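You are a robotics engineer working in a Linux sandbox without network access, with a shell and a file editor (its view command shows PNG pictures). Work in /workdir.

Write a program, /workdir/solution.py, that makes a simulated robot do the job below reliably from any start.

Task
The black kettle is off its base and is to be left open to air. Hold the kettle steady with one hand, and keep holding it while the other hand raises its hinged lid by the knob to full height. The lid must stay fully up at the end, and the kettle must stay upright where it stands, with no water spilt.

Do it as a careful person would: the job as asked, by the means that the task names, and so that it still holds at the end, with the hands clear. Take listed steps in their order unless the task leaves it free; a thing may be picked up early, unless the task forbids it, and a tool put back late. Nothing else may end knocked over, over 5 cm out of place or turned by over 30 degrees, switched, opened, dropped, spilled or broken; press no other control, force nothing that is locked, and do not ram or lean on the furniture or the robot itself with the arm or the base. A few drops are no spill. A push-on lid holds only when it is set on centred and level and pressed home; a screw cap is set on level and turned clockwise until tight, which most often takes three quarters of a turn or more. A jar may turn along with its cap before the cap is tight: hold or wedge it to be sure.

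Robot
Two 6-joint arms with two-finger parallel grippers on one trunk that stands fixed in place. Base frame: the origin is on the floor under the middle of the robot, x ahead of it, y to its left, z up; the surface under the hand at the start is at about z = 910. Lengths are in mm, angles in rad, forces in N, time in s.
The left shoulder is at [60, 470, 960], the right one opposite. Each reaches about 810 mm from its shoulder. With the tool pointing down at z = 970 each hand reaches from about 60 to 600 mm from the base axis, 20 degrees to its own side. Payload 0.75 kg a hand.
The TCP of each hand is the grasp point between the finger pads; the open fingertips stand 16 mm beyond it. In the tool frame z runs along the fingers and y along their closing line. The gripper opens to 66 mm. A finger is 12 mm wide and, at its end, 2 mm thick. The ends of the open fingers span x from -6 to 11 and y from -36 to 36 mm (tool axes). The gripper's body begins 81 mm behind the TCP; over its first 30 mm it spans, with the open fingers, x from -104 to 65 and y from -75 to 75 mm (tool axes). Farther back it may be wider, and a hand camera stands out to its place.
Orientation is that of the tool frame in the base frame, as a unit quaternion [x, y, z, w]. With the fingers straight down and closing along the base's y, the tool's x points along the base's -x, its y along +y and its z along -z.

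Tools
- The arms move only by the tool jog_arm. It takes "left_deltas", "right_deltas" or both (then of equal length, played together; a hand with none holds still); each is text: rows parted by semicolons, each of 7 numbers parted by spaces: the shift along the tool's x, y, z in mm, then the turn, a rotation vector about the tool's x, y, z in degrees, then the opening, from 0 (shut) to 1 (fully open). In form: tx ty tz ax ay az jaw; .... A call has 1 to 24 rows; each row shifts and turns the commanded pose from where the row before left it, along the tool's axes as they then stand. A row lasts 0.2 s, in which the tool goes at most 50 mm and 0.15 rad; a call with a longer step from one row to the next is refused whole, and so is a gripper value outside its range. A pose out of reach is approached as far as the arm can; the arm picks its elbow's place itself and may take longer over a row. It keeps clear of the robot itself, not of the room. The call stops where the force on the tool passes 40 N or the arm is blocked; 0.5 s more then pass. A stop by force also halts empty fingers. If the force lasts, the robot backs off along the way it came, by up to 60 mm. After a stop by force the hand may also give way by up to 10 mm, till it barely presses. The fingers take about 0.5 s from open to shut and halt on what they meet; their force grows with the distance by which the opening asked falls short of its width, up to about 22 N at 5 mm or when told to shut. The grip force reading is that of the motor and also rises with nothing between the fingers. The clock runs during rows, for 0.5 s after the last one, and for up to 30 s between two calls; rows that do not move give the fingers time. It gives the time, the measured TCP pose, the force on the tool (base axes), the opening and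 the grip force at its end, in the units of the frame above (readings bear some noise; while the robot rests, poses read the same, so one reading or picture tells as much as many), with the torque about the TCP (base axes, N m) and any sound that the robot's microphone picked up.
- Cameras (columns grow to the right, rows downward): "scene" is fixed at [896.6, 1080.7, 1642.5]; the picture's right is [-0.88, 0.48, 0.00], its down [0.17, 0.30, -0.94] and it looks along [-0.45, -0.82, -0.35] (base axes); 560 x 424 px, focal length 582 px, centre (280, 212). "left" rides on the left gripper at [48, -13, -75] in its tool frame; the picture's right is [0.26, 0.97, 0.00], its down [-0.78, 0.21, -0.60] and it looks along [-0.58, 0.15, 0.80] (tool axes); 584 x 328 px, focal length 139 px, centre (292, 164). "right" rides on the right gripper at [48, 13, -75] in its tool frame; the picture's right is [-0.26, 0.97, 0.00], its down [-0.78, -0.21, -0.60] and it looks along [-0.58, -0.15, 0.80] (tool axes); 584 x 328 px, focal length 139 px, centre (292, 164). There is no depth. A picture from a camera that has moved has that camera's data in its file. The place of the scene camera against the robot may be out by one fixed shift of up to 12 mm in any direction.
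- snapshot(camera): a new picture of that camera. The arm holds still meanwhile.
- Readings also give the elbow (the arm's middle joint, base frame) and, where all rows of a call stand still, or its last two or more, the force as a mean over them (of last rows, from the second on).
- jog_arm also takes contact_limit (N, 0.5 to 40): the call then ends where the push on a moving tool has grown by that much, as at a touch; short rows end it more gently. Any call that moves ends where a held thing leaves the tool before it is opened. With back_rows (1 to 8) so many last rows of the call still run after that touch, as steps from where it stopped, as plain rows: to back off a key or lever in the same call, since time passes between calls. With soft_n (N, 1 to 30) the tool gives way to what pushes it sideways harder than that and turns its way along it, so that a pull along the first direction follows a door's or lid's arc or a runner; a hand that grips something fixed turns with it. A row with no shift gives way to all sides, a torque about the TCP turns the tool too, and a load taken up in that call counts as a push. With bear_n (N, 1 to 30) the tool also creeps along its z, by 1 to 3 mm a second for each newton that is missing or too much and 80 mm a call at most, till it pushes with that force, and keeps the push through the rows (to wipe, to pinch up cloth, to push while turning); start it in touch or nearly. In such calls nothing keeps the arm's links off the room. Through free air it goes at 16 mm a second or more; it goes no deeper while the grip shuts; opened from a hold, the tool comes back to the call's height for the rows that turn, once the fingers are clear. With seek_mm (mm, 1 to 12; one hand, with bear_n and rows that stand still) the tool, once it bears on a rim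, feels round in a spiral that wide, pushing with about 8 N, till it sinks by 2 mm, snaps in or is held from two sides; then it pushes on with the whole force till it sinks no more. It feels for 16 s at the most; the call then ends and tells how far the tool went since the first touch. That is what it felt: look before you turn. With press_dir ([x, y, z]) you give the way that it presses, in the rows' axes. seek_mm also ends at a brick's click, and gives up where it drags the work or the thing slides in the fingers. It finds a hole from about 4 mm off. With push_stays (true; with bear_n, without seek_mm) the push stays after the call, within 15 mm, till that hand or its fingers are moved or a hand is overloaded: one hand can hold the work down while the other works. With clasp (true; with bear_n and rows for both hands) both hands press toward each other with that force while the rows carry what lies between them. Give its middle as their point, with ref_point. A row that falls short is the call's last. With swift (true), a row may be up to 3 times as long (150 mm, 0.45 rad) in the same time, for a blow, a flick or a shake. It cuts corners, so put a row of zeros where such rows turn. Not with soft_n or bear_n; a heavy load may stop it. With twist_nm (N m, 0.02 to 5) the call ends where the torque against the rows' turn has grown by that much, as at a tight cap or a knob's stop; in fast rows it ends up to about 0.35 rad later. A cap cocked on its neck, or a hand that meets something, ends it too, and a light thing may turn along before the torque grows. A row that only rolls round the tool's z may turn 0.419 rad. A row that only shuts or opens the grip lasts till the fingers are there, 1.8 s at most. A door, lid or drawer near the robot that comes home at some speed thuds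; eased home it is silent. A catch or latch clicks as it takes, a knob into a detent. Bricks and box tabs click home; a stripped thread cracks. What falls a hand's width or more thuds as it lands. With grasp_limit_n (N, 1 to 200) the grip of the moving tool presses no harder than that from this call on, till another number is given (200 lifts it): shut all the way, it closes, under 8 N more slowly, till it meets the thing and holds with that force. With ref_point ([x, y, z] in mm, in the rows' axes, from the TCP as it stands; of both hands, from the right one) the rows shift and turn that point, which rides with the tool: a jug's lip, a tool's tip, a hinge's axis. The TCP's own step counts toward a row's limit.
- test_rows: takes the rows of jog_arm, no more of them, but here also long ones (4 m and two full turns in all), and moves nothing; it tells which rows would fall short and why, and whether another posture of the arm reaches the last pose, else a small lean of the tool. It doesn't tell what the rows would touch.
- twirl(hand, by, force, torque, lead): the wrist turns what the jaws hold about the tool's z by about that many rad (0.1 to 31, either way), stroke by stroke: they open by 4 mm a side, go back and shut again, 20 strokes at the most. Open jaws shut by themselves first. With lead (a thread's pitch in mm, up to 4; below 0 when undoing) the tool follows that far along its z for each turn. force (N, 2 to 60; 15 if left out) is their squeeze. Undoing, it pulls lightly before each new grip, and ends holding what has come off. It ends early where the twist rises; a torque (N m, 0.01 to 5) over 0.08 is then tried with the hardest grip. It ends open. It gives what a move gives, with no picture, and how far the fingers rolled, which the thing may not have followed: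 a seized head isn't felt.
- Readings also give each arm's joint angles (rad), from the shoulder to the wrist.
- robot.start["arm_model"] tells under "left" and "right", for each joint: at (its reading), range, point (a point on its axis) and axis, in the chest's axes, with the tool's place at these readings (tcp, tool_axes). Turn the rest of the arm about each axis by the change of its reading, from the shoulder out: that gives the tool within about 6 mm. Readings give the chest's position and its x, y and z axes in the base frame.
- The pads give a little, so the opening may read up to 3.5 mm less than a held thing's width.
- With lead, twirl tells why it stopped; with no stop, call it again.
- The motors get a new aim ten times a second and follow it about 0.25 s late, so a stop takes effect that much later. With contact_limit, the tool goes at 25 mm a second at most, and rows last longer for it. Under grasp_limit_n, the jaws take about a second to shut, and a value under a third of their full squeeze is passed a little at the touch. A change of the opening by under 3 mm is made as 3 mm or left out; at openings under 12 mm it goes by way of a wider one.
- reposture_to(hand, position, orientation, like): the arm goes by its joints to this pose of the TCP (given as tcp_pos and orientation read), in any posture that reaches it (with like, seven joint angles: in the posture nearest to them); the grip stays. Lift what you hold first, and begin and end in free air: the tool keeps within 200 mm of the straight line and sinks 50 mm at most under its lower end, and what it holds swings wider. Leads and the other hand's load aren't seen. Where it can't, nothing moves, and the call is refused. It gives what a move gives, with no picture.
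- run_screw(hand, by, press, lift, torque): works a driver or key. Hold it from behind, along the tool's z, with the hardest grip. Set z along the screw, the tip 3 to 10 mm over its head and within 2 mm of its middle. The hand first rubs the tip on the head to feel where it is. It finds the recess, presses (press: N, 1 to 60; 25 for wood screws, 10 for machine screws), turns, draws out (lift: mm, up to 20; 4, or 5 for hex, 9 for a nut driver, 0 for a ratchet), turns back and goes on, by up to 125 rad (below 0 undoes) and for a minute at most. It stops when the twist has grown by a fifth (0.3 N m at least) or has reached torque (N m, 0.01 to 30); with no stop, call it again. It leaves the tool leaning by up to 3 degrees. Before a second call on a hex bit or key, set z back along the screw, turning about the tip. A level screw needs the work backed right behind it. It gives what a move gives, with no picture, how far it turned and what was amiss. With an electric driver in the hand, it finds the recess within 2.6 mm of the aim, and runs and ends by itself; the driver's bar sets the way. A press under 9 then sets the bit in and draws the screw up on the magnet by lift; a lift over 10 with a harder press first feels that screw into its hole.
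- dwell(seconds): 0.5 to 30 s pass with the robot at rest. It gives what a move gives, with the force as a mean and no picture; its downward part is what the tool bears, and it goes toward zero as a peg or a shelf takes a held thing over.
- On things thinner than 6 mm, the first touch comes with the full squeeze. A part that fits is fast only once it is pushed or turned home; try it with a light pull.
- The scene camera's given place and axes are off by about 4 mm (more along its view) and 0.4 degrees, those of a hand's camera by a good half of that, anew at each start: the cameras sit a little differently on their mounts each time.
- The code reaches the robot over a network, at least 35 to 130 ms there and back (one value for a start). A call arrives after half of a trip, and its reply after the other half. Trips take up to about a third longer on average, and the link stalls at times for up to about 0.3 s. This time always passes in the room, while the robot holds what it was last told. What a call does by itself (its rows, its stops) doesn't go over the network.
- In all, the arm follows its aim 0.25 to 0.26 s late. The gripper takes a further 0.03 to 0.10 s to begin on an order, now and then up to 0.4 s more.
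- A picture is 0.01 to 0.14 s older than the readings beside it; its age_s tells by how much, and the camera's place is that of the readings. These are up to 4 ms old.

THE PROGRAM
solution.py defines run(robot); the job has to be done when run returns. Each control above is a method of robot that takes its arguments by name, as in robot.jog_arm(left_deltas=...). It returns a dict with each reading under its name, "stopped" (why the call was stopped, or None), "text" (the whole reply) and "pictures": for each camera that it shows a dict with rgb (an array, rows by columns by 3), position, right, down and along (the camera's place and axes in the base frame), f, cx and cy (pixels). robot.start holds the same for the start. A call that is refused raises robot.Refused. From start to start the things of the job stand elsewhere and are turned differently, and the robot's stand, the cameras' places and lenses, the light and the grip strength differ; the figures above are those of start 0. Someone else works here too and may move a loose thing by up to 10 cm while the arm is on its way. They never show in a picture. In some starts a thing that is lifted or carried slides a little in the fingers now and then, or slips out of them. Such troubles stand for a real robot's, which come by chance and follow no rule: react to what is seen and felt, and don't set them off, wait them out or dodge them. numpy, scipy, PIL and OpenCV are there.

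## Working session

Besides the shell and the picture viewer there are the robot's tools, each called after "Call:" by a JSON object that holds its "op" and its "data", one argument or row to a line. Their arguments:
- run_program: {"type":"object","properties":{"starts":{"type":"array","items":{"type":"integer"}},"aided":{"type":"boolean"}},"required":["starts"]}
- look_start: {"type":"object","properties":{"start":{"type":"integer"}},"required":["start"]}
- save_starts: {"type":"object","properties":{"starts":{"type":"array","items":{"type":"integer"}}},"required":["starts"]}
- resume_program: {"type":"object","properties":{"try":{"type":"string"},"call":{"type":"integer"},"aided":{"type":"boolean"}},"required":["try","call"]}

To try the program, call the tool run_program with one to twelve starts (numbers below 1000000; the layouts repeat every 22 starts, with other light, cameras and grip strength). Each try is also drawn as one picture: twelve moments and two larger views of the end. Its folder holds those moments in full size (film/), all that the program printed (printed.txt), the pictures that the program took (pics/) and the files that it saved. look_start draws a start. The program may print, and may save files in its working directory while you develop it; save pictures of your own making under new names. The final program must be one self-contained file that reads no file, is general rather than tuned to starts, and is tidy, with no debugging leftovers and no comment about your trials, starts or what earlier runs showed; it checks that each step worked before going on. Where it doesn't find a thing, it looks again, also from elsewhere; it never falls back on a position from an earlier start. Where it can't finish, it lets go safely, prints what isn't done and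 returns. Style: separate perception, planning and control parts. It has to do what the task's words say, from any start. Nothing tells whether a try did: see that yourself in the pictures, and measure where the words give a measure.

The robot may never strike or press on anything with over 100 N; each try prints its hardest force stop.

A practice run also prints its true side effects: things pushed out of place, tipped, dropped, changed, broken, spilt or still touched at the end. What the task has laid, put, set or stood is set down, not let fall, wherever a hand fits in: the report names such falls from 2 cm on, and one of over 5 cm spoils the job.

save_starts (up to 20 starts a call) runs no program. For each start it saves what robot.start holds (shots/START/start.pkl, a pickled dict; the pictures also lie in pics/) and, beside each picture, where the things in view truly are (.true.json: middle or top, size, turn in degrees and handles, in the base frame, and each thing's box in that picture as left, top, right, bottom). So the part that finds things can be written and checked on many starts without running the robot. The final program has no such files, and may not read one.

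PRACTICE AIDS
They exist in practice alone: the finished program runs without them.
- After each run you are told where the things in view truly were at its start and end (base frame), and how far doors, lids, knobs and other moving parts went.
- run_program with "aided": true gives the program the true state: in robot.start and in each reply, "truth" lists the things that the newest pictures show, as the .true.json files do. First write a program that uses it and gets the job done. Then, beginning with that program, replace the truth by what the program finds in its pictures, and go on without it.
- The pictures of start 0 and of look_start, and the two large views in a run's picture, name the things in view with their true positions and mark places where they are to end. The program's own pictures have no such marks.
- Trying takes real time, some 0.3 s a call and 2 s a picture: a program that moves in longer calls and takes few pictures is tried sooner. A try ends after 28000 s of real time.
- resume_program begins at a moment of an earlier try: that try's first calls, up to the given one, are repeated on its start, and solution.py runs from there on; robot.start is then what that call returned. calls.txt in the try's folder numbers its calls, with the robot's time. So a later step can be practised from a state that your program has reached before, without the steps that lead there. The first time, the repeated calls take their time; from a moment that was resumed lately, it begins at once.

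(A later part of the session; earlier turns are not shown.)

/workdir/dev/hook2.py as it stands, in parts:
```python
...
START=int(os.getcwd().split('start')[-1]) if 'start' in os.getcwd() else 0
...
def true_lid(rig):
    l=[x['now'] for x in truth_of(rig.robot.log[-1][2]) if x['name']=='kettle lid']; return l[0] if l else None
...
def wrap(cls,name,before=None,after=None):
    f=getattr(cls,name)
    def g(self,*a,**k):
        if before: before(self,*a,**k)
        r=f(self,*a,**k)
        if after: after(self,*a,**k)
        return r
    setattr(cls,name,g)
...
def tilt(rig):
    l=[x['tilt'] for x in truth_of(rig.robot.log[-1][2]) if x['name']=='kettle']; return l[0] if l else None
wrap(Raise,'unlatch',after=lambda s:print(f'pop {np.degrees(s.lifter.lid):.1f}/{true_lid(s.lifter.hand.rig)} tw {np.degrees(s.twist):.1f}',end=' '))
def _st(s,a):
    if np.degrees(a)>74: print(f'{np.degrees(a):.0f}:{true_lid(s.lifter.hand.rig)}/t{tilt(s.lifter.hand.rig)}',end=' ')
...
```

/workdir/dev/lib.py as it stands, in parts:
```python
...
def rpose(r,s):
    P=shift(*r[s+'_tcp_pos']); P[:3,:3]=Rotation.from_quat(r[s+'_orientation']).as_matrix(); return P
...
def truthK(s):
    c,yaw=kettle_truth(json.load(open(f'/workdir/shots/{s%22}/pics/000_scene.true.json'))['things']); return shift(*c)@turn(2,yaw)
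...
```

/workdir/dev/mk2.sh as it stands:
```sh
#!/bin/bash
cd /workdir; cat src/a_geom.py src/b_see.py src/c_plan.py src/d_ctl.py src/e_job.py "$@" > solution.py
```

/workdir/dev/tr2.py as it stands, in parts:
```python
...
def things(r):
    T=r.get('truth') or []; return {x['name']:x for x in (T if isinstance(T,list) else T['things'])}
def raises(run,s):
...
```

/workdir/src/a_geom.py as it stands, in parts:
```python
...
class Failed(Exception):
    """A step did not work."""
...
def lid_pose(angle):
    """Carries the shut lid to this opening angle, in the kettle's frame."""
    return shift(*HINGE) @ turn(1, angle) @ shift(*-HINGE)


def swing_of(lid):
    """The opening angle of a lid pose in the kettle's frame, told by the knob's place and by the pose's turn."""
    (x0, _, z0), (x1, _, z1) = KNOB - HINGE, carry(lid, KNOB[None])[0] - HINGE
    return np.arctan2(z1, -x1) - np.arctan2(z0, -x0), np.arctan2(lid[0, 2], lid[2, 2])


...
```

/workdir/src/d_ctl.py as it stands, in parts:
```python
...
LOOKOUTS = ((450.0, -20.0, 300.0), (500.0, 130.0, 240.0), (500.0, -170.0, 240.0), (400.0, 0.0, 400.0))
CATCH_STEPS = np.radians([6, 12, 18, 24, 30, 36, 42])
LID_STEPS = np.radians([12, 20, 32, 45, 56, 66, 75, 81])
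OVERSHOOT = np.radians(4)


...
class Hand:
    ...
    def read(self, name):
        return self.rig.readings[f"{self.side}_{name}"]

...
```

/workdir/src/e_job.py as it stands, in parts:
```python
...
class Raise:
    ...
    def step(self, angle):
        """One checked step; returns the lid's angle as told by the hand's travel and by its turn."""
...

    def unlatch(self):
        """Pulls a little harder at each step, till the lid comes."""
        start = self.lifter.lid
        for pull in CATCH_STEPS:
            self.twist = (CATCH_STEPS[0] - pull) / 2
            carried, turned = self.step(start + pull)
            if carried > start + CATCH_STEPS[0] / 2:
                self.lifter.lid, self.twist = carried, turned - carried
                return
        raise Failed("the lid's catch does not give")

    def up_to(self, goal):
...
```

View /workdir/runs/021_start69/film.png

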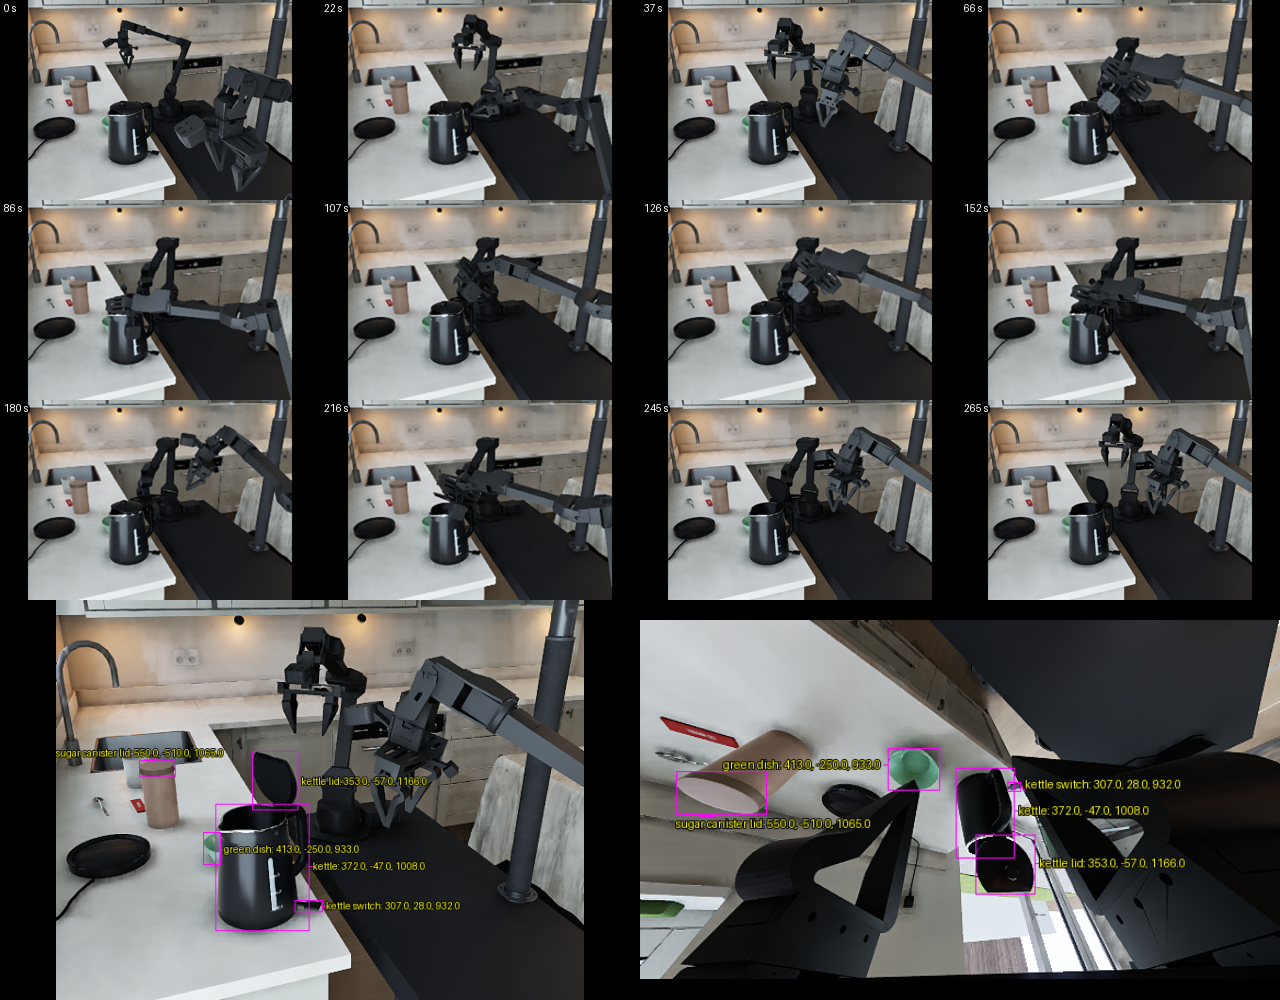

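View /workdir/runs/021_start70/film.png

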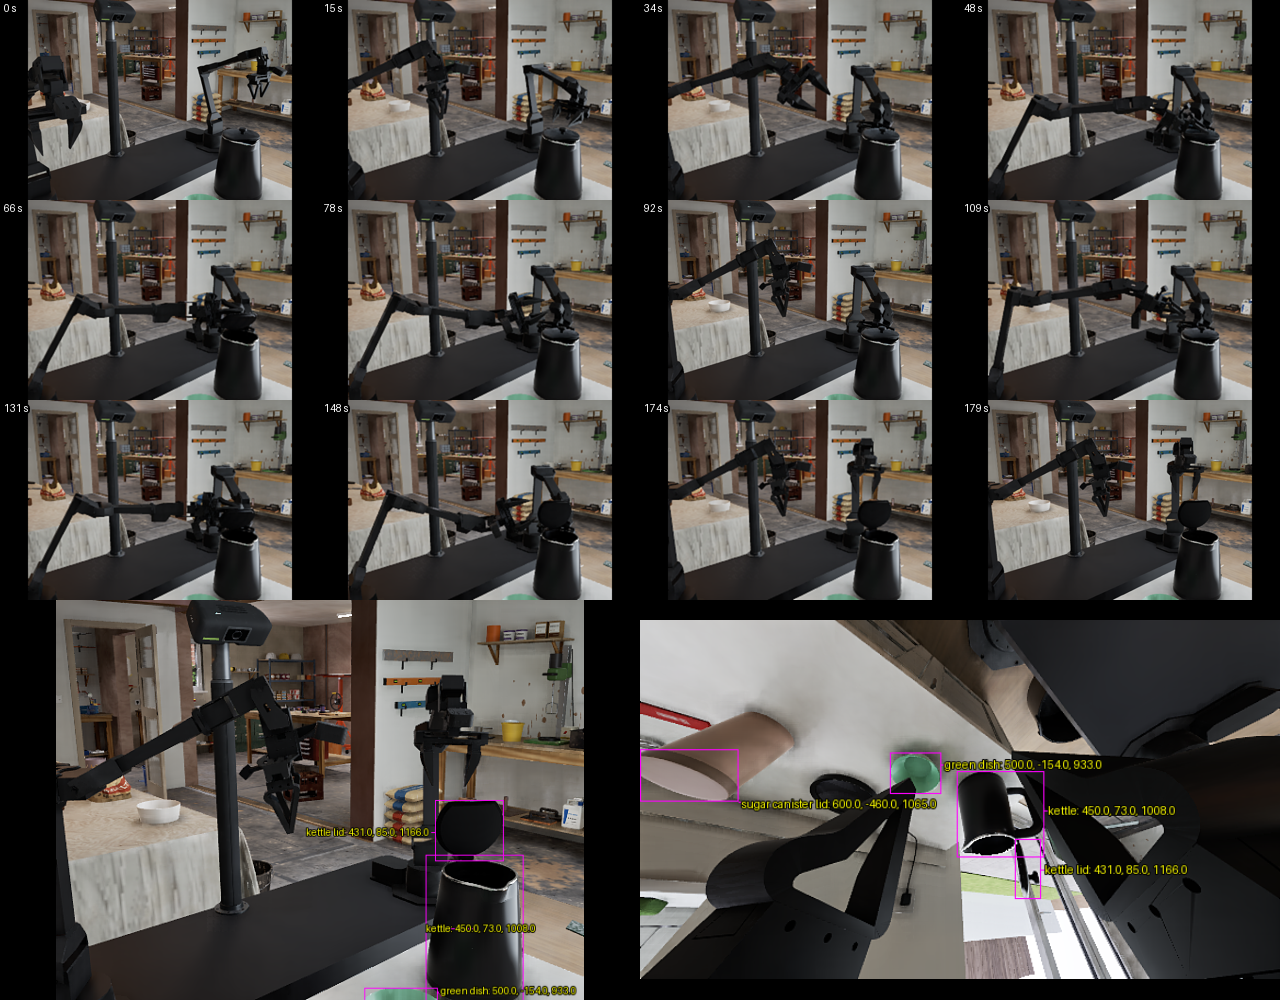

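```bash
cd /workdir; dev/mk2.sh dev/hook2.py; cat dev/tr2.py dev/tl.py
```

```text
exec(open('/workdir/dev/lib.py').read())
def things(r):
    T=r.get('truth') or []; return {x['name']:x for x in (T if isinstance(T,list) else T['things'])}
def raises(run,s):
    log=getlog(run,s); K=truthK(s); shut={x:None for x in SIDES}; cur=None; last=log[0][2]
    for i,(n,k,r) in enumerate(log):
        if n!='jog_arm': continue
        side=[x for x in SIDES if x+'_deltas' in k][0]; jaw=float(k[side+'_deltas'].split(';')[-1].split()[-1])
        other=SIDES[side=='left']
        if jaw==0 and shut[other] and shut[side] is None: cur=[]
        if jaw>0 and cur: yield side_l,cur; cur=None
        shut[side]=True if jaw==0 else None
        if cur is not None: cur.append((i,r)); side_l=side
if __name__=='__main__':
  for a in sys.argv[1:]:
    run,s=map(int,a.split(':')); K=truthK(s)
    for side,cur in raises(run,s):
        other=SIDES[side=='left']; r0=cur[1][1]; P0=rpose(r0,side); H0=rpose(r0,other); l0=things(r0)['kettle lid']['now']
        on=np.linalg.inv(K@lid_pose(np.radians(l0)))@P0; f0=np.array(r0[side+'_wrist_force']); print(s,side)
        for i,r in cur[1:]:
            T=things(r); L=np.linalg.inv(K)@rpose(r,side)@np.linalg.inv(on); lid=T['kettle lid']['now']
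            F=(K@lid_pose(np.radians(lid)))[:3,:3].T@(np.array(r[side+'_wrist_force'])-f0)
            print(f"  {i} true {lid:5.1f} pos {np.degrees(swing_of(L)[0]):5.1f} ori {np.degrees(np.arctan2(L[0,2],L[2,2])):5.1f} w {r[side+'_gripper_width']:.1f} g {r[side+'_finger_force']:.0f} F",F,'holder',K[:3,:3].T@(rpose(r,other)-H0)[:3,3],'tilt',T.get('kettle',{}).get('tilt'),r['text'].split('sound')[-1][:40] if 'sound' in r['text'] else '')
exec(open('/workdir/dev/lib.py').read())
for a in sys.argv[1:]:
    run,s=map(int,a.split(':')); log=getlog(run,s); out=[]; last=0; prev=None; n0=0
    for i,(n,k,r) in enumerate(log):
        T=r.get('truth'); 
        if not T or n!='jog_arm': continue
        T=T if isinstance(T,list) else T['things']
        kk=[x for x in T if x['name']=='kettle']; ll=[x for x in T if x['name']=='kettle lid']
        if not ll: continue
        side=[x for x in SIDES if x+'_deltas' in k][0]
        if abs(ll[0]['now']-last)>0.25 or (n0>0): 
            out.append(f"{i}:{ll[0]['now']:.1f}/w{r[side+'_gripper_width']:.0f}/t{kk[0]['tilt'] if kk else -1:.0f}")
        n0=4 if abs(ll[0]['now']-last)>0.25 else n0-1
        last=ll[0]['now']
    print(s,*out)
```

Call:
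{"op": "run_program", "data": {
  "starts": [69,70],
  "aided": true
}}

```text
start 69: the program ran to its end; ended at 110 s after 63 calls; force stops 0; side effects: none; picture: runs/022_start69/film.png
truly, at the start (base frame, mm): kettle middle [375.0, -49.0, 1008.0], turned -155.0 degrees; kettle lid middle [400.0, -38.0, 1109.0], turned to -0.0 degrees (shut 0.0, open 82.0); sugar canister lid middle [550.0, -510.0, 1065.0], turned -90.0 degrees; sugar canister middle [550.0, -510.0, 990.0], turned -90.0 degrees; green dish middle [413.0, -250.0, 933.0], turned -90.0 degrees; plastic packer middle [610.0, -650.0, 912.0], turned -80.0 degrees
truly, at the end (base frame, mm): kettle middle [374.0, -50.0, 1008.0], turned -154.0 degrees; kettle lid middle [355.0, -60.0, 1166.0], turned to 81.9 degrees (shut 0.0, open 82.0); green dish middle [413.0, -250.0, 933.0], turned -90.0 degrees; kettle switch middle [311.0, 27.0, 932.0], turned to 0.0 degrees (shut 0.0, open 14.0); sugar canister lid middle [550.0, -510.0, 1065.0], turned -90.0 degrees
truly, parts that move: kettle lid turns from 0 (shut) to 82 (open) degrees: -0 at the start, -0 to 82 on the way, 81.9 at the end; kettle switch turns from 0 (shut) to 14 (open) degrees: -0 at the start, -0 to -0 on the way, 0 at the end
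survey 2,-2,0 | 0.66/6/0 0.62/1/0 0.53/2/1 0.42/2/0 l handle b=-50 p=22 dn w=22.3 [-0.6 -0.   1.9]
0.67/3/2 0.57/1/0 0.57/1/1 0.56/2/0 r knob b=80 p=20 up w=20.2 [-0.7 -0.2  0.5]
pop 8.6/6.2 tw 2.5 75:74.7/t0 81:80.9/t0 86:82.0/t1 raised 85 w=19.9,22.1 lid 82/81.9 lid 82/81.9 Done: the kettle stands upright with its lid fully up, and the hands are clear.

start 70: the program ran to its end; ended at 111 s after 62 calls; force stops 0; side effects: none; picture: runs/022_start70/film.png
truly, at the start (base frame, mm): kettle middle [452.0, 74.0, 1008.0], turned 147.0 degrees; kettle lid middle [475.0, 58.0, 1109.0], turned to -0.0 degrees (shut 0.0, open 82.0); sugar canister lid middle [600.0, -460.0, 1065.0], turned -90.0 degrees; sugar canister middle [600.0, -460.0, 990.0], turned -90.0 degrees; green dish middle [500.0, -154.0, 933.0], turned -90.0 degrees
truly, at the end (base frame, mm): kettle middle [450.0, 74.0, 1008.0], turned 147.0 degrees; kettle lid middle [431.0, 85.0, 1166.0], turned to 81.9 degrees (shut 0.0, open 82.0); green dish middle [500.0, -154.0, 933.0], turned -90.0 degrees; kettle switch middle [483.0, 168.0, 932.0], turned to 0.0 degrees (shut 0.0, open 14.0); sugar canister lid middle [600.0, -460.0, 1065.0], turned -90.0 degrees
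truly, parts that move: kettle lid turns from 0 (shut) to 82 (open) degrees: -0 at the start, -0 to 82 on the way, 81.9 at the end; kettle switch turns from 0 (shut) to 14 (open) degrees: -0 at the start, -0 to -0 on the way, 0 at the end
survey 1,-4,-0 | 0.86/8/2 0.78/2/0 0.66/2/0 0.56/1/0 l handle b=-50 p=22 dn w=21.7 [ 1.  -0.1  1.5]
0.73/8/2 0.57/0/0 0.54/1/1 0.80/1/0 r knob b=70 p=26 up w=19.8 [-0.3 -1.3  2.1]
pop 4.3/0.2 tw 3.5 75:67.0/t1 81:73.0/t1 86:77.7/t1 raised 87 w=19.4,20.9 lid 82/81.9 lid 82/81.9 Done: the kettle stands upright with its lid fully up, and the hands are clear.
```

```bash
cd /workdir; cp dev/final_v1.py solution.py; python dev/tr2.py 22:70 22:69 20:51 | cut -c1-170; python dev/tl.py 22:70
```

```text
70 right
  30 true   0.0 pos  -0.0 ori   0.0 w 19.8 g 33 F [0. 0. 0.] holder [0. 0. 0.] tilt 0 
  31 true   0.1 pos   0.7 ori   5.3 w 19.8 g 32 F [ -3.8 -27.1   4.8] holder [ 0.1 -0.  -0.4] tilt 1 
  32 true   0.2 pos   3.8 ori   7.8 w 19.8 g 33 F [-2.7 -4.5 -9.5] holder [ 0.4  0.6 -0.7] tilt 2 
  33 true   0.1 pos   3.3 ori  14.8 w 19.4 g 33 F [ -1.5 -34.5   4. ] holder [ 0.6  0.4 -1.1] tilt 2 
  34 true  12.7 pos  12.7 ori  25.2 w 19.4 g 33 F [ -2.4 -32.6   2.6] holder [-0.4  0.3  0.1] tilt 0 
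  35 true  24.6 pos  24.7 ori  36.9 w 19.4 g 33 F [ -5.1 -33.4   1.8] holder [-0.4  0.6  0.2] tilt 0 
  36 true  37.5 pos  37.4 ori  49.8 w 19.4 g 33 F [-10.3 -15.7   3.7] holder [-0.2  0.6  0.1] tilt 0 
  37 true  47.7 pos  47.4 ori  60.4 w 19.4 g 33 F [-11.5 -22.1   3.3] holder [-0.4  0.4  0.1] tilt 0 
  38 true  57.9 pos  57.8 ori  70.9 w 19.4 g 33 F [-13.6 -23.3   2.4] holder [-0.2  0.8  0.1] tilt 1 
  39 true  67.0 pos  67.2 ori  80.2 w 19.4 g 33 F [-15.  -22.8   1.5] holder [0.3 1.5 0.2] tilt 1 
  40 true  73.0 pos  73.4 ori  86.3 w 19.0 g 33 F [-16.4 -22.6   0.4] holder [0.5 1.9 0.2] tilt 1 
  41 true  77.7 pos  78.1 ori  90.9 w 19.4 g 33 F [-15.3 -21.6  -1.1] holder [0.5 2.  0.2] tilt 1 
  42 true  78.3 pos  78.5 ori  91.4 w 19.4 g 33 F [-2.2 -8.3 -1.7] holder [0.5 2.1 0.3] tilt 1 
69 right
  31 true  -0.0 pos   0.0 ori  -0.0 w 20.2 g 31 F [0. 0. 0.] holder [0. 0. 0.] tilt 0 
  32 true   0.1 pos   0.4 ori   3.3 w 20.2 g 31 F [-29.9  -1.5   3. ] holder [ 0.3 -0.  -0.1] tilt 0 
  33 true   0.1 pos   1.8 ori   5.7 w 20.2 g 31 F [-31.9  -2.3   0.6] holder [ 1.3 -0.2 -0.5] tilt 1 
  34 true   6.2 pos   8.3 ori  11.1 w 20.2 g 31 F [-30.1  -4.5  -3. ] holder [ 2.1 -0.2 -0.4] tilt 1 
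  35 true  10.0 pos  10.7 ori  14.4 w 20.2 g 31 F [-27.1  -2.2  -0.4] holder [ 0.9 -0.1  0. ] tilt 0 
  36 true  18.1 pos  18.7 ori  22.7 w 19.9 g 31 F [-28.8  -2.5  -3.5] holder [ 0.9 -0.1  0. ] tilt 0 
  37 true  30.0 pos  31.0 ori  34.7 w 19.9 g 31 F [-25.2  -3.6  -9. ] holder [ 1.2 -0.1 -0.1] tilt 0 
  38 true  43.5 pos  44.5 ori  48.4 w 19.9 g 31 F [-21.7  -3.5 -14.8] holder [ 1.4 -0.1 -0.2] tilt 0 
  39 true  54.9 pos  55.9 ori  59.7 w 19.9 g 30 F [-18.8  -2.6 -17.9] holder [ 1.6  0.  -0.1] tilt 0 
  40 true  65.2 pos  66.4 ori  69.8 w 19.9 g 32 F [-14.3  -6.  -21.2] holder [ 1.6  0.1 -0.1] tilt 0 
  41 true  74.7 pos  75.3 ori  78.9 w 19.9 g 31 F [ -9.9  -7.6 -22.2] holder [1.5 0.2 0. ] tilt 0 
  42 true  80.9 pos  81.2 ori  84.9 w 19.9 g 30 F [ -4.6  -8.2 -21.9] holder [1.5 0.2 0.1] tilt 0 
  43 true  82.0 pos  84.8 ori  87.6 w 19.9 g 31 F [-10.   -6.  -19.3] holder [ 2.8  0.1 -0.5] tilt 1 
  44 true  82.0 pos  84.9 ori  87.6 w 19.9 g 31 F [ -2.8  -2.6 -14.1] holder [ 2.8  0.1 -0.6] tilt 1 
51 left
  34 true  -0.0 pos  -0.0 ori   0.0 w 22.9 g 32 F [0. 0. 0.] holder [0. 0. 0.] tilt 0 
  35 true   2.7 pos   3.3 ori   4.9 w 22.9 g 32 F [0.7 2.7 1.7] holder [ 0.3 -0.7  1.2] tilt 1 
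  36 true  10.5 pos  10.8 ori  12.6 w 22.9 g 32 F [-0.4  8.2  0.8] holder [ 0.4 -1.2  1.3] tilt 1 
  37 true  18.6 pos  18.8 ori  20.7 w 22.9 g 32 F [ 0.3 -4.5  5.9] holder [ 0.4 -2.1  1.4] tilt 1 
  38 true  28.3 pos  28.3 ori  32.0 w 22.9 g 32 F [-2.1  3.1  2.9] holder [ 0.6 -2.8  1.4] tilt 1 
  39 true  42.1 pos  42.0 ori  45.6 w 22.6 g 32 F [ -0.6 -14.7   5.4] holder [ 0.8 -3.   1.6] tilt 1 
  40 true  53.3 pos  53.4 ori  56.9 w 22.6 g 32 F [-4.5 -4.1  4.5] holder [ 0.8 -3.4  1.7] tilt 1 
  41 true  63.1 pos  63.5 ori  66.7 w 22.6 g 32 F [  2.  -33.1   5.6] holder [ 1.2 -3.7  2. ] tilt 2 
  42 true  72.2 pos  73.0 ori  75.9 w 22.6 g 32 F [  2.  -35.9   6.7] holder [ 1.3 -3.5  2.2] tilt 2 
  43 true  77.2 pos  78.3 ori  81.1 w 22.6 g 32 F [ 2.5 -3.5  0.7] holder [ 1.4 -3.5  2.4] tilt 2 
  44 true  82.0 pos  83.2 ori  85.9 w 22.6 g 32 F [ 3.2 -3.7  1. ] holder [ 1.4 -3.5  2.5] tilt 2 
  45 true  81.6 pos  83.1 ori  85.7 w 22.6 g 32 F [ 1.3 17.8 -1.6] holder [ 1.1 -3.8  2.8] tilt 2 
70 34:12.7/w19/t0 35:24.6/w19/t0 36:37.5/w19/t0 37:47.7/w19/t0 38:57.9/w19/t1 39:67.0/w19/t1 40:73.0/w19/t1 41:77.7/w19/t1 42:78.3/w19/t1 43:79.9/w42/t0 44:82.0/w42/t0 45:82.0/w42/t0 46:82.0/w42/t0 47:82.0/w66/t0 48:81.9/w66/t0
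```

```bash
cd /workdir; cat > dev/t30.py <<'E'
import sys; sys.argv=sys.argv[:1]
exec(open('/workdir/dev/tr2.py').read())
import os,re
runs=[(int(m[1]),int(m[2])) for d in sorted(os.listdir('runs')) if (m:=re.match(r'(\d+)_start(\d+)$',d)) and int(m[1])>=16 and os.path.exists(f'runs/{d}/log.pkl')]
for run,s in runs:
    K=truthK(s)
    for side,cur in raises(run,s):
        if len(cur)<9: continue
        r0=cur[1][1]; P0=rpose(r0,side); l0=things(r0)['kettle lid']['now']
        on=np.linalg.inv(K@lid_pose(np.radians(l0)))@P0; rows=[]
        for i,r in cur[2:]:
            T=things(r); L=np.linalg.inv(K)@rpose(r,side)@np.linalg.inv(on)
            if 'kettle lid' not in T: continue
            lid=T['kettle lid']['now']; p,o=np.degrees(swing_of(L)); rows.append((lid,p-lid,o-lid,r[side+'_gripper_width']))
        R=np.array(rows)
        def at(a):
            j=np.argmin(abs(R[:,0]-a)); return f'{R[j,0]:3.0f}:{R[j,1]:4.1f}/{R[j,2]:4.1f}'
        pre=R[R[:,0]<l0+1]
        print(run,s,side[0],f'l0={l0:.0f}','pre',' '.join(f'{x[1]:.1f}/{x[2]:.1f}' for x in pre).ljust(26),at(12),at(20),at(45),at(66),f'end {R[-2,0]:.0f}:{R[-2,1]:.1f}/{R[-2,2]:.1f} w {r0[side+"_gripper_width"]:.1f}>{R[-2,3]:.1f}')
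E
python dev/t30.py
```

```text
16 36 l l0=0 pre                             12:-1.5/ 0.5  20:-2.6/ 0.6  46:-6.0/ 0.1  67:-7.6/-0.3 end 82:-0.1/4.1 w 20.2>20.2
16 37 l l0=-0 pre -0.1/4.6                    14:-0.6/ 6.3  14:-0.6/ 6.3  50:-0.8/ 6.1  70:-0.9/ 5.8 end 82:-0.4/6.5 w 19.9>19.5
16 39 l l0=0 pre                             12:-0.1/ 0.0  20: 0.3/-0.0  44: 1.0/ 0.3  65: 1.2/ 0.4 end 82:4.7/3.2 w 19.8>19.8
16 40 r l0=-0 pre                             10:-1.1/ 2.0  18:-2.1/ 2.1  43:-4.6/ 1.7  64:-6.0/ 1.4 end 82:-5.1/5.0 w 20.4>20.6
17 42 r l0=-0 pre 0.9/4.0                     16: 1.5/ 4.2  16: 1.5/ 4.2  43: 2.2/ 1.7  64: 2.7/ 2.3 end 82:2.4/6.2 w 19.8>19.5
17 43 l l0=-0 pre -0.7/5.3 -1.1/11.5 -0.7/19.6  15:-1.5/18.8  15:-1.5/18.8  49:-2.1/18.2  67:-1.9/17.4 end 73:-1.8/17.3 w 22.2>20.4
17 43 l l0=2 pre                             14:-1.1/ 0.4  20:-1.9/ 1.5  44:-2.8/ 3.0  64:-2.5/ 3.2 end 82:-0.2/11.9 w 21.5>20.4
17 47 r l0=-0 pre -0.1/4.3                    14: 0.7/ 5.7  14: 0.7/ 5.7  40: 2.3/ 4.9  64: 1.7/ 2.8 end 82:6.0/7.7 w 20.0>19.5
17 48 r l0=0 pre                             10:-0.5/ 2.5  19:-0.4/ 1.8  42:-0.9/ 3.2  63:-1.2/ 3.4 end 82:1.4/5.7 w 20.2>19.9
17 49 l l0=0 pre 0.2/4.4                     16:-0.1/ 4.5  16:-0.1/ 4.5  50: 0.0/ 5.9  70:-2.1/ 4.8 end 82:-1.7/5.9 w 19.7>19.7
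17 50 r l0=-0 pre                             11: 0.1/ 0.8  19: 0.5/ 0.9  44: 3.6/ 1.5  66: 4.3/ 1.4 end 82:12.0/6.0 w 20.4>20.2
17 51 l l0=0 pre                             13:-1.2/-0.8  21:-1.5/-2.1  46:-2.4/-2.9  68:-2.9/-3.0 end 82:-2.7/3.4 w 21.5>20.4
17 56 r l0=0 pre                             12:-0.0/-0.4  20:-0.1/-0.7  45: 0.2/-0.4  66: 0.4/-0.2 end 82:3.7/4.1 w 22.1>21.8
18 36 l l0=-0 pre                             12:-1.7/ 0.7  20:-2.6/ 0.5  47:-6.3/-0.4  68:-8.6/-0.6 end 82:-4.4/1.9 w 20.0>19.8
18 43 l l0=-0 pre                             12:-2.7/ 2.1  22:-4.0/ 1.6  46:-7.0/ 1.1  68:-7.9/ 0.8 end 82:-9.2/4.7 w 21.1>20.4
18 44 r l0=0 pre                             11:-0.4/ 0.5  20:-0.5/ 0.5  45:-1.0/ 0.1  65:-1.4/ 0.2 end 82:-1.3/2.2 w 21.4>20.8
18 45 l l0=0 pre                             12:-0.8/-0.4  20:-1.6/-0.7  45:-3.4/-1.0  65:-2.0/-0.7 end 82:-0.4/1.8 w 19.9>19.5
18 46 r l0=-0 pre -0.1/1.7                    12: 0.6/ 1.5  20: 1.1/ 1.5  45: 2.1/ 1.3  66: 1.3/ 1.0 end 82:1.7/2.8 w 20.4>20.2
18 47 r l0=-0 pre -0.1/4.0                    12:-0.3/ 3.5  20:-0.3/ 3.4  45: 0.0/ 3.1  67: 0.2/ 2.2 end 82:3.0/5.0 w 20.0>19.5
18 52 r l0=0 pre 0.1/4.6                     12: 0.0/ 4.9  19: 0.3/ 5.2  43: 1.2/ 6.6  63: 1.9/ 7.6 end 82:2.3/8.3 w 22.2>20.9
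18 53 l l0=-0 pre 0.5/3.7                     10: 1.1/ 4.5  18: 1.1/ 4.3  44: 1.2/ 4.1  65: 0.5/ 3.8 end 82:1.2/4.5 w 20.0>20.0
19 36 l l0=3 pre                             11:-1.4/ 0.3  20:-2.6/ 0.1  45:-6.3/-0.3  66:-9.1/-0.5 end 82:-3.9/3.7 w 19.8>19.6
19 43 l l0=0 pre                             12:-2.9/ 0.6  21:-4.4/ 0.7  47:-7.4/-0.8  69:-8.8/-1.6 end 58:-8.2/-1.2 w 22.2>20.7
19 43 l l0=3 pre                             12:-1.9/ 0.1  21:-3.1/-0.8  46:-6.3/-1.6  68:-8.2/-2.2 end 82:-8.8/3.9 w 21.5>20.0
19 44 r l0=0 pre -0.4/3.6                    11:-0.8/ 3.0  19:-1.3/ 2.8  44:-2.1/ 2.7  55:-2.4/ 2.9 end 44:-2.1/2.7 w 21.1>20.8
19 44 r l0=3 pre                             11:-0.5/ 0.5  19:-0.8/ 0.8  44:-1.6/ 0.2  65:-1.7/ 0.4 end 82:-1.3/6.2 w 21.8>20.5
19 45 l l0=3 pre                             12:-0.8/-0.3  19:-1.8/-0.4  43:-3.5/-0.0  63:-2.3/ 0.7 end 82:1.0/3.1 w 20.2>19.7
19 46 r l0=0 pre -0.1/1.5                    12: 0.3/ 1.8  20: 0.6/ 1.8  45: 2.2/ 2.0  66: 2.6/ 2.1 end 82:2.7/3.6 w 20.4>19.9
19 47 r l0=0 pre 0.6/3.7                     11: 0.4/ 3.3  19: 0.2/ 3.3  45: 0.8/ 3.2  66: 1.0/ 2.6 end 82:3.8/4.6 w 19.5>19.5
19 52 l l0=0 pre 0.3/3.0                     11: 0.7/ 2.0  19: 0.9/ 2.0  45: 4.1/ 1.4  66: 8.9/ 0.8 end 82:15.8/2.5 w 19.9>20.0
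19 53 l l0=-0 pre -0.0/4.5 0.5/7.2            10:-0.1/ 7.0  18: 0.4/ 7.3  44: 0.2/ 6.5  66:-0.5/ 5.8 end 82:0.1/6.6 w 20.8>20.0
20 29 l l0=0 pre                             11:-0.4/-0.8  21:-0.6/-0.9  46:-1.8/-1.1  67:-1.6/-1.8 end 82:-0.3/0.2 w 22.8>22.8
20 51 l l0=-0 pre                             10: 0.3/ 2.1  19: 0.2/ 2.1  42:-0.1/ 3.5  63: 0.4/ 3.6 end 82:1.2/3.9 w 22.9>22.6
20 7 l l0=0 pre                             11:-0.4/ 0.8  19:-1.0/ 0.6  45:-1.8/-0.1  66:-1.5/-0.7 end 82:1.0/3.2 w 22.9>21.4
22 69 r l0=-0 pre 0.3/3.2 1.7/5.6             10: 0.7/ 4.4  18: 0.6/ 4.6  44: 1.0/ 4.9  65: 1.2/ 4.6 end 82:2.8/5.6 w 20.2>19.9
22 70 r l0=0 pre 0.6/5.2 3.6/7.6 3.2/14.7    13: 0.0/12.5  25: 0.1/12.3  48:-0.3/12.7  67: 0.2/13.2 end 78:0.4/13.2 w 19.8>19.4
```

```bash
cd /workdir; sed -n '28,50p' runs/021_start70/calls.txt | awk '{printf "%s:%s ",$1,$2}'; echo; sed -n '40,60p;71,95p;107,129p' runs/021_start69/calls.txt | awk '{printf "%s:%s%s ",$1,$2,($4=="snapshot"?"S":"")}'; cat > solution.py <<'E'
def run(robot):
    r = robot.dwell(seconds=0.5)
    t = r["truth"]
    t = t if isinstance(t, list) else t["things"]
    print([(x["name"], x.get("now"), x.get("tilt")) for x in t if "kettle" in x["name"]], r["left_gripper_width"], r["right_gripper_width"])
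E
```

```text
28:48.4 29:49.4 30:50.1 31:51.9 32:53.5 33:55.3 34:57.7 35:60.5 36:63.2 37:65.8 38:68.2 39:70.4 40:72.0 41:73.3 42:74.1 43:75.5 44:76.7 45:78.2 46:79.8 47:81.2 48:86.8 49:92.2 50:92.3 
40:80.9S 41:81.7 42:83.0 43:83.8 44:85.6 45:86.9 46:88.5 47:90.3 48:92.5 49:94.7 50:97.4 51:100.6 52:101.7 53:102.7 54:103.7 55:105.2 56:106.8 57:108.2 58:113.8 59:117.7 60:117.8S 71:139.4S 72:140.4 73:141.2 74:142.9 75:144.3 76:145.9 77:147.9 78:149.3 79:151.7 80:154.4 81:157.7 82:160.0 83:162.2 84:164.2 85:165.7 86:167.1 87:167.8 88:169.3 89:170.4 90:171.8 91:173.4 92:174.8 93:180.4 94:182.7 95:182.8S 107:205.4S 108:206.2 109:207.1 110:207.9 111:209.7 112:210.8 113:212.8 114:215.5 115:218.5 116:221.1 117:223.6 118:225.8 119:227.5 120:229.7 121:230.5 122:231.8 123:233.0 124:234.5 125:236.2 126:237.6 127:243.2 128:245.2 129:245.2S 
```

Call:
{"op": "resume_program", "data": {
  "try": "021_start70",
  "call": 41,
  "aided": true
}}

```text
start 70: the program ran to its end; ended at 74 s after 1 calls; force stops 0; side effects: kettle lid is still touched; kettle is still touched; picture: runs/023_start70/film.png
truly, at the start (base frame, mm): kettle middle [452.0, 74.0, 1008.0], turned 147.0 degrees; kettle lid middle [475.0, 58.0, 1109.0], turned to -0.0 degrees (shut 0.0, open 82.0); sugar canister lid middle [600.0, -460.0, 1065.0], turned -90.0 degrees; sugar canister middle [600.0, -460.0, 990.0], turned -90.0 degrees; green dish middle [500.0, -154.0, 933.0], turned -90.0 degrees
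truly, at the end (base frame, mm): kettle middle [450.0, 72.0, 1009.0], turned 146.0 degrees; kettle lid middle [434.0, 79.0, 1166.0], turned to 74.7 degrees (shut 0.0, open 82.0); green dish middle [500.0, -154.0, 933.0], turned -90.0 degrees
truly, parts that move: kettle lid turns from 0 (shut) to 82 (open) degrees: -0 at the start, -0 to 74.7 on the way, 74.7 at the end
[('kettle', None, 1), ('kettle lid', 74.7, None)] 22.0 19.4
```

Call:
{"op": "resume_program", "data": {
  "try": "021_start69",
  "call": 86,
  "aided": true
}}

```text
start 69: the program ran to its end; ended at 168 s after 1 calls; force stops 0; side effects: kettle lid is still touched; kettle is still touched; picture: runs/024_start69/film.png
truly, at the start (base frame, mm): kettle middle [375.0, -49.0, 1008.0], turned -155.0 degrees; kettle lid middle [400.0, -38.0, 1109.0], turned to -0.0 degrees (shut 0.0, open 82.0); sugar canister lid middle [550.0, -510.0, 1065.0], turned -90.0 degrees; sugar canister middle [550.0, -510.0, 990.0], turned -90.0 degrees; green dish middle [413.0, -250.0, 933.0], turned -90.0 degrees; plastic packer middle [610.0, -650.0, 912.0], turned -80.0 degrees
truly, at the end (base frame, mm): kettle middle [370.0, -46.0, 1009.0], turned -153.0 degrees; kettle lid middle [361.0, -50.0, 1163.0], turned to 67.4 degrees (shut 0.0, open 82.0); kettle switch middle [307.0, 29.0, 932.0], turned to 0.0 degrees (shut 0.0, open 14.0); green dish middle [413.0, -250.0, 933.0], turned -90.0 degrees
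truly, parts that move: kettle lid turns from 0 (shut) to 82 (open) degrees: -0 at the start, -0 to 67.4 on the way, 67.4 at the end; kettle switch turns from 0 (shut) to 14 (open) degrees: -0 at the start, -0 to -0 on the way, 0 at the end
[('kettle', None, 1), ('kettle lid', 67.4, None), ('kettle switch', 0.0, None)] 19.0 19.7
```

Call:
{"op": "resume_program", "data": {
  "try": "021_start69",
  "call": 50,
  "aided": true
}}

```text
start 69: the program ran to its end; ended at 98 s after 1 calls; force stops 0; side effects: kettle lid is still touched; kettle is still touched; picture: runs/025_start69/film.png
truly, at the start (base frame, mm): kettle middle [375.0, -49.0, 1008.0], turned -155.0 degrees; kettle lid middle [400.0, -38.0, 1109.0], turned to -0.0 degrees (shut 0.0, open 82.0); sugar canister lid middle [550.0, -510.0, 1065.0], turned -90.0 degrees; sugar canister middle [550.0, -510.0, 990.0], turned -90.0 degrees; green dish middle [413.0, -250.0, 933.0], turned -90.0 degrees; plastic packer middle [610.0, -650.0, 912.0], turned -80.0 degrees
truly, at the end (base frame, mm): kettle middle [372.0, -49.0, 1011.0], turned -155.0 degrees; kettle lid middle [393.0, -42.0, 1113.0], turned to 0.2 degrees (shut 0.0, open 82.0); kettle switch middle [313.0, 31.0, 936.0], turned to 0.0 degrees (shut 0.0, open 14.0); green dish middle [413.0, -250.0, 933.0], turned -90.0 degrees
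truly, parts that move: kettle lid turns from 0 (shut) to 82 (open) degrees: -0 at the start, -0 to 0.2 on the way, 0.2 at the end; kettle switch turns from 0 (shut) to 14 (open) degrees: -0 at the start, -0 to -0 on the way, 0 at the end
[('kettle', None, 3), ('kettle lid', 0.2, None), ('kettle switch', 0.0, None)] 19.7 19.9
```

```bash
cd /workdir; python - <<'E'
def sub(fn,a,b):
    s=open(fn).read(); assert s.count(a)==1,(fn,a,s.count(a)); open(fn,'w').write(s.replace(a,b))
sub('src/e_job.py','''    def unlatch(self):
        """Pulls a little harder at each step, till the lid comes."""
        start = self.lifter.lid
        for pull in CATCH_STEPS:
            self.twist = (CATCH_STEPS[0] - pull) / 2
            carried, turned = self.step(start + pull)
            if carried > start + CATCH_STEPS[0] / 2:
                self.lifter.lid, self.twist = carried, turned - carried
                return
        raise Failed("the lid's catch does not give")
''','''    def comes(self, start, pull):
        """Whether the lid rises at a pull; this low on the arc, the hand's travel tells its angle and the twist."""
        self.lifter.lid, turned = self.step(start + pull)
        self.twist = turned - self.lifter.lid
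        return self.lifter.lid > start + EASY_PULL / 2

    def unlatch(self):
        """Pulls a little harder each time, till the lid comes and then goes on at an easy pull.

        The arms and the kettle give a little too, so one rise alone does not show that the catch has let go.
        """
        start = self.lifter.lid
        for pull in CATCH_PULLS:
            self.twist = (EASY_PULL - pull) / 2
            if self.comes(start, pull) and self.comes(self.lifter.lid, EASY_PULL):
                return
        raise Failed("the lid's catch does not give")
''')
sub('src/d_ctl.py','''CATCH_STEPS = np.radians([6, 12, 18, 24, 30, 36, 42])
LID_STEPS = np.radians([12, 20, 32, 45, 56, 66, 75, 81])
OVERSHOOT = np.radians(4)
''','''# Pulls on the knob, as angles by which the command leads the lid.
EASY_PULL, OVERSHOOT = np.radians([6, 4])
CATCH_PULLS = EASY_PULL * np.arange(1, 8)
LID_STEPS = np.radians([20, 32, 45, 56, 66, 75, 81])
''')
sub('dev/hook2.py',"def _st(s,a):","wrap(Raise,'comes',after=lambda s,a,p:print(f'[{np.degrees(p):.0f}>{np.degrees(s.lifter.lid):.1f}/{true_lid(s.lifter.hand.rig)}/t{tilt(s.lifter.hand.rig)}]',end=''))\ndef _st(s,a):")
E
cat > dev/hook5.py <<'E'

_pj=plan_job
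def plan_job(arms,kettle,missed):
    if START==69 and not missed: missed.append(_pj(arms,kettle,missed)[0])
    return _pj(arms,kettle,missed)
E
grep -n CATCH_STEPS src/*.py; dev/mk2.sh dev/hook2.py dev/hook5.py; python -c "import ast;ast.parse(open('solution.py').read())"
```

```text
(no output)
```

Call:
{"op": "run_program", "data": {
  "starts": [69,70,43,53],
  "aided": true
}}

```text
start 69: the program ran to its end; ended at 354 s after 193 calls; force stops 0; side effects: none; picture: runs/026_start69/film.png
truly, at the start (base frame, mm): kettle middle [375.0, -49.0, 1008.0], turned -155.0 degrees; kettle lid middle [400.0, -38.0, 1109.0], turned to -0.0 degrees (shut 0.0, open 82.0); sugar canister lid middle [550.0, -510.0, 1065.0], turned -90.0 degrees; sugar canister middle [550.0, -510.0, 990.0], turned -90.0 degrees; green dish middle [413.0, -250.0, 933.0], turned -90.0 degrees; plastic packer middle [610.0, -650.0, 912.0], turned -80.0 degrees
truly, at the end (base frame, mm): kettle middle [366.0, -37.0, 1008.0], turned -144.0 degrees; kettle lid middle [348.0, -50.0, 1166.0], turned to 81.8 degrees (shut 0.0, open 82.0); green dish middle [413.0, -250.0, 933.0], turned -90.0 degrees; kettle switch middle [290.0, 27.0, 932.0], turned to 0.0 degrees (shut 0.0, open 14.0); sugar canister lid middle [550.0, -510.0, 1065.0], turned -90.0 degrees
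truly, parts that move: kettle lid turns from 0 (shut) to 82 (open) degrees: -0 at the start, -0 to 82 on the way, 81.8 at the end; kettle switch turns from 0 (shut) to 14 (open) degrees: -0 at the start, -0 to -0 on the way, 0 at the end
survey 2,-2,0 | 0.81/8/2 0.84/3/0 0.79/1/0 0.65/1/0 r handle b=60 p=22 dn w=20.9 [ 0.4 -0.8  2.2]
0.80/2/2 0.70/1/0 0.71/1/0 0.64/2/0 l knob b=-115 p=20 up w=22.3 [ 2.2  0.7 -0.2]
[6>0.1/0.1/t0][12>0.6/0.1/t0][18>1.5/0.1/t1][24>3.3/0.1/t1][6>2.7/0.0/t1][30>10.3/0.1/t4][6>5.2/0.1/t2][36>14.5/0.1/t6][6>6.7/0.1/t2][42>19.8/0.1/t8][6>9.5/0.1/t4]Trouble: the lid's catch does not give.
lid 3/-0.0 0.84/6/5 0.72/2/0 0.79/1/0 0.64/2/0 l knob b=-115 p=20 up w=21.8 [-0.2  0.  -0.5]
[6>3.1/0.1/t0][12>3.7/0.1/t0][18>6.1/0.2/t2][6>6.7/0.1/t2][24>9.4/0.1/t3][6>8.7/0.1/t2][30>16.0/0.1/t6][6>12.5/0.2/t4][36>18.5/0.1/t7][6>12.6/0.1/t4][42>24.8/0.1/t9][6>14.7/0.1/t4]Trouble: the lid's catch does not give.
lid 3/-0.0 0.76/13/8 0.75/1/0 0.85/1/0 0.61/2/0 l knob b=-115 p=20 up w=21.4 [0.3 1.3 0.1]
[6>3.2/0.1/t0][12>3.8/0.1/t0][18>5.9/0.2/t1][24>9.0/0.2/t3][6>8.8/0.1/t2][30>17.4/0.1/t6][6>13.7/0.1/t4][36>20.1/0.1/t7][6>14.4/0.1/t4][42>25.7/0.1/t9][6>19.0/0.1/t6]Trouble: the lid's catch does not give.
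lid 3/-0.0 lid 3/-0.0 Trouble: the lid is not fully up.
survey 0,-5,-0 | 0.77/15/2 0.70/3/0 0.63/2/1 0.38/1/1 r handle b=50 p=22 dn w=19.7 [ 0.9 -1.5  1.7]
0.78/3/3 0.65/1/1 0.60/0/0 0.68/1/0 l knob b=-65 p=20 up w=20.2 [0.5 2.1 0.6]
[6>-0.4/0.1/t0][12>3.5/0.2/t2][6>6.3/5.5/t1][18>14.4/13.0/t1][6>19.5/18.5/t0]pop 19.5/18.5 tw -0.9 75:71.8/t1 81:78.1/t1 86:82.0/t1 raised 86 w=19.9,19.4 lid 82/81.8 lid 82/81.8 Done: the kettle stands upright with its lid fully up, and the hands are clear.

start 70: the program ran to its end; ended at 115 s after 65 calls; force stops 0; side effects: none; picture: runs/026_start70/film.png
truly, at the start (base frame, mm): kettle middle [452.0, 74.0, 1008.0], turned 147.0 degrees; kettle lid middle [475.0, 58.0, 1109.0], turned to -0.0 degrees (shut 0.0, open 82.0); sugar canister lid middle [600.0, -460.0, 1065.0], turned -90.0 degrees; sugar canister middle [600.0, -460.0, 990.0], turned -90.0 degrees; green dish middle [500.0, -154.0, 933.0], turned -90.0 degrees
truly, at the end (base frame, mm): kettle middle [450.0, 73.0, 1008.0], turned 147.0 degrees; kettle lid middle [432.0, 85.0, 1166.0], turned to 81.8 degrees (shut 0.0, open 82.0); green dish middle [500.0, -154.0, 933.0], turned -90.0 degrees; kettle switch middle [483.0, 167.0, 932.0], turned to 0.0 degrees (shut 0.0, open 14.0); sugar canister lid middle [600.0, -460.0, 1065.0], turned -90.0 degrees
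truly, parts that move: kettle lid turns from 0 (shut) to 82 (open) degrees: -0 at the start, -0 to 81.9 on the way, 81.8 at the end; kettle switch turns from 0 (shut) to 14 (open) degrees: -0 at the start, -0 to -0 on the way, 0 at the end
survey 1,-4,1 | 0.84/8/2 0.75/2/0 0.67/2/0 0.56/1/0 l handle b=-50 p=22 dn w=22.0 [0.1 0.6 0.5]
0.75/8/3 0.59/1/0 0.60/1/1 0.82/2/0 r knob b=70 p=26 up w=20.1 [ 1.3 -1.3  1.1]
[6>0.1/0.1/t0][12>3.5/0.2/t2][6>7.6/7.7/t0]pop 7.6/7.7 tw 5.3 75:69.1/t1 81:75.0/t1 86:80.1/t2 raised 87 w=19.4,22.0 lid 82/81.8 lid 82/81.8 Done: the kettle stands upright with its lid fully up, and the hands are clear.

start 43: the program ran to its end; ended at 113 s after 61 calls; force stops 0; side effects: none; picture: runs/026_start43/film.png
truly, at the start (base frame, mm): kettle middle [471.0, 79.0, 1008.0], turned 54.0 degrees; kettle lid middle [455.0, 57.0, 1109.0], turned to -0.0 degrees (shut 0.0, open 82.0); sugar canister lid middle [600.0, -460.0, 1065.0], turned -90.0 degrees; sugar canister middle [600.0, -460.0, 990.0], turned -90.0 degrees; green dish middle [416.0, -200.0, 933.0], turned -90.0 degrees
truly, at the end (base frame, mm): kettle middle [469.0, 83.0, 1008.0], turned 60.0 degrees; kettle lid middle [479.0, 102.0, 1166.0], turned to 81.9 degrees (shut 0.0, open 82.0); green dish middle [416.0, -200.0, 933.0], turned -90.0 degrees; sugar canister lid middle [600.0, -460.0, 1065.0], turned -90.0 degrees
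truly, parts that move: kettle lid turns from 0 (shut) to 82 (open) degrees: -0 at the start, -0 to 82 on the way, 81.9 at the end; kettle switch turns from 0 (shut) to 14 (open) degrees: -0 at the start, -0 to -0 on the way, 0 at the end
survey 10,4,0 | 0.73/9/2 0.66/2/0 0.57/1/0 0.41/0/0 r spout b=-180 p=48 dn w=17.4 [-1.6  3.4  0. ]
0.90/4/6 0.82/5/0 0.81/1/0 0.83/1/0 l knob b=60 p=33 up w=22.2 [ 0.9 -0.5 -0.2]
[6>0.2/1.1/t0][12>6.0/7.4/t0][6>11.1/13.2/t0]pop 11.1/13.2 tw 5.1 75:80.1/t0 81:82.0/t0 86:82.0/t0 raised 84 w=20.4,16.6 lid 82/81.9 lid 82/81.9 Done: the kettle stands upright with its lid fully up, and the hands are clear.

start 53: the program ran to its end; ended at 113 s after 61 calls; force stops 0; side effects: none; picture: runs/026_start53/film.png
truly, at the start (base frame, mm): kettle middle [535.0, 99.0, 1008.0], turned 30.0 degrees; kettle lid middle [511.0, 85.0, 1109.0], turned to -0.0 degrees (shut 0.0, open 82.0); sugar canister lid middle [600.0, -460.0, 1065.0], turned -90.0 degrees; sugar canister middle [600.0, -460.0, 990.0], turned -90.0 degrees; green dish middle [500.0, -265.0, 933.0], turned -90.0 degrees
truly, at the end (base frame, mm): kettle middle [538.0, 91.0, 1008.0], turned 25.0 degrees; kettle lid middle [557.0, 100.0, 1166.0], turned to 81.8 degrees (shut 0.0, open 82.0); green dish middle [500.0, -265.0, 933.0], turned -90.0 degrees; kettle switch middle [601.0, 13.0, 932.0], turned to 0.0 degrees (shut 0.0, open 14.0); sugar canister lid middle [600.0, -460.0, 1065.0], turned -90.0 degrees
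truly, parts that move: kettle lid turns from 0 (shut) to 82 (open) degrees: -0 at the start, -0 to 82 on the way, 81.8 at the end; kettle switch turns from 0 (shut) to 14 (open) degrees: -0 at the start, -0 to -0 on the way, 0 at the end
survey 5,0,0 | 0.80/7/0 0.73/2/0 0.66/1/0 0.55/1/0 r spout b=-167 p=39 dn w=19.6 [ 0.3 -3.4  0.6]
0.84/10/7 0.76/4/0 0.63/1/0 0.71/2/0 l knob b=65 p=14 up w=20.4 [ 1.1 -3.5 -1.4]
[6>4.9/5.1/t0][6>10.4/10.4/t0]pop 10.4/10.4 tw 0.6 75:75.5/t0 81:81.8/t0 86:82.0/t0 raised 82 w=20.4,20.0 lid 82/81.8 lid 82/81.8 Done: the kettle stands upright with its lid fully up, and the hands are clear.
```

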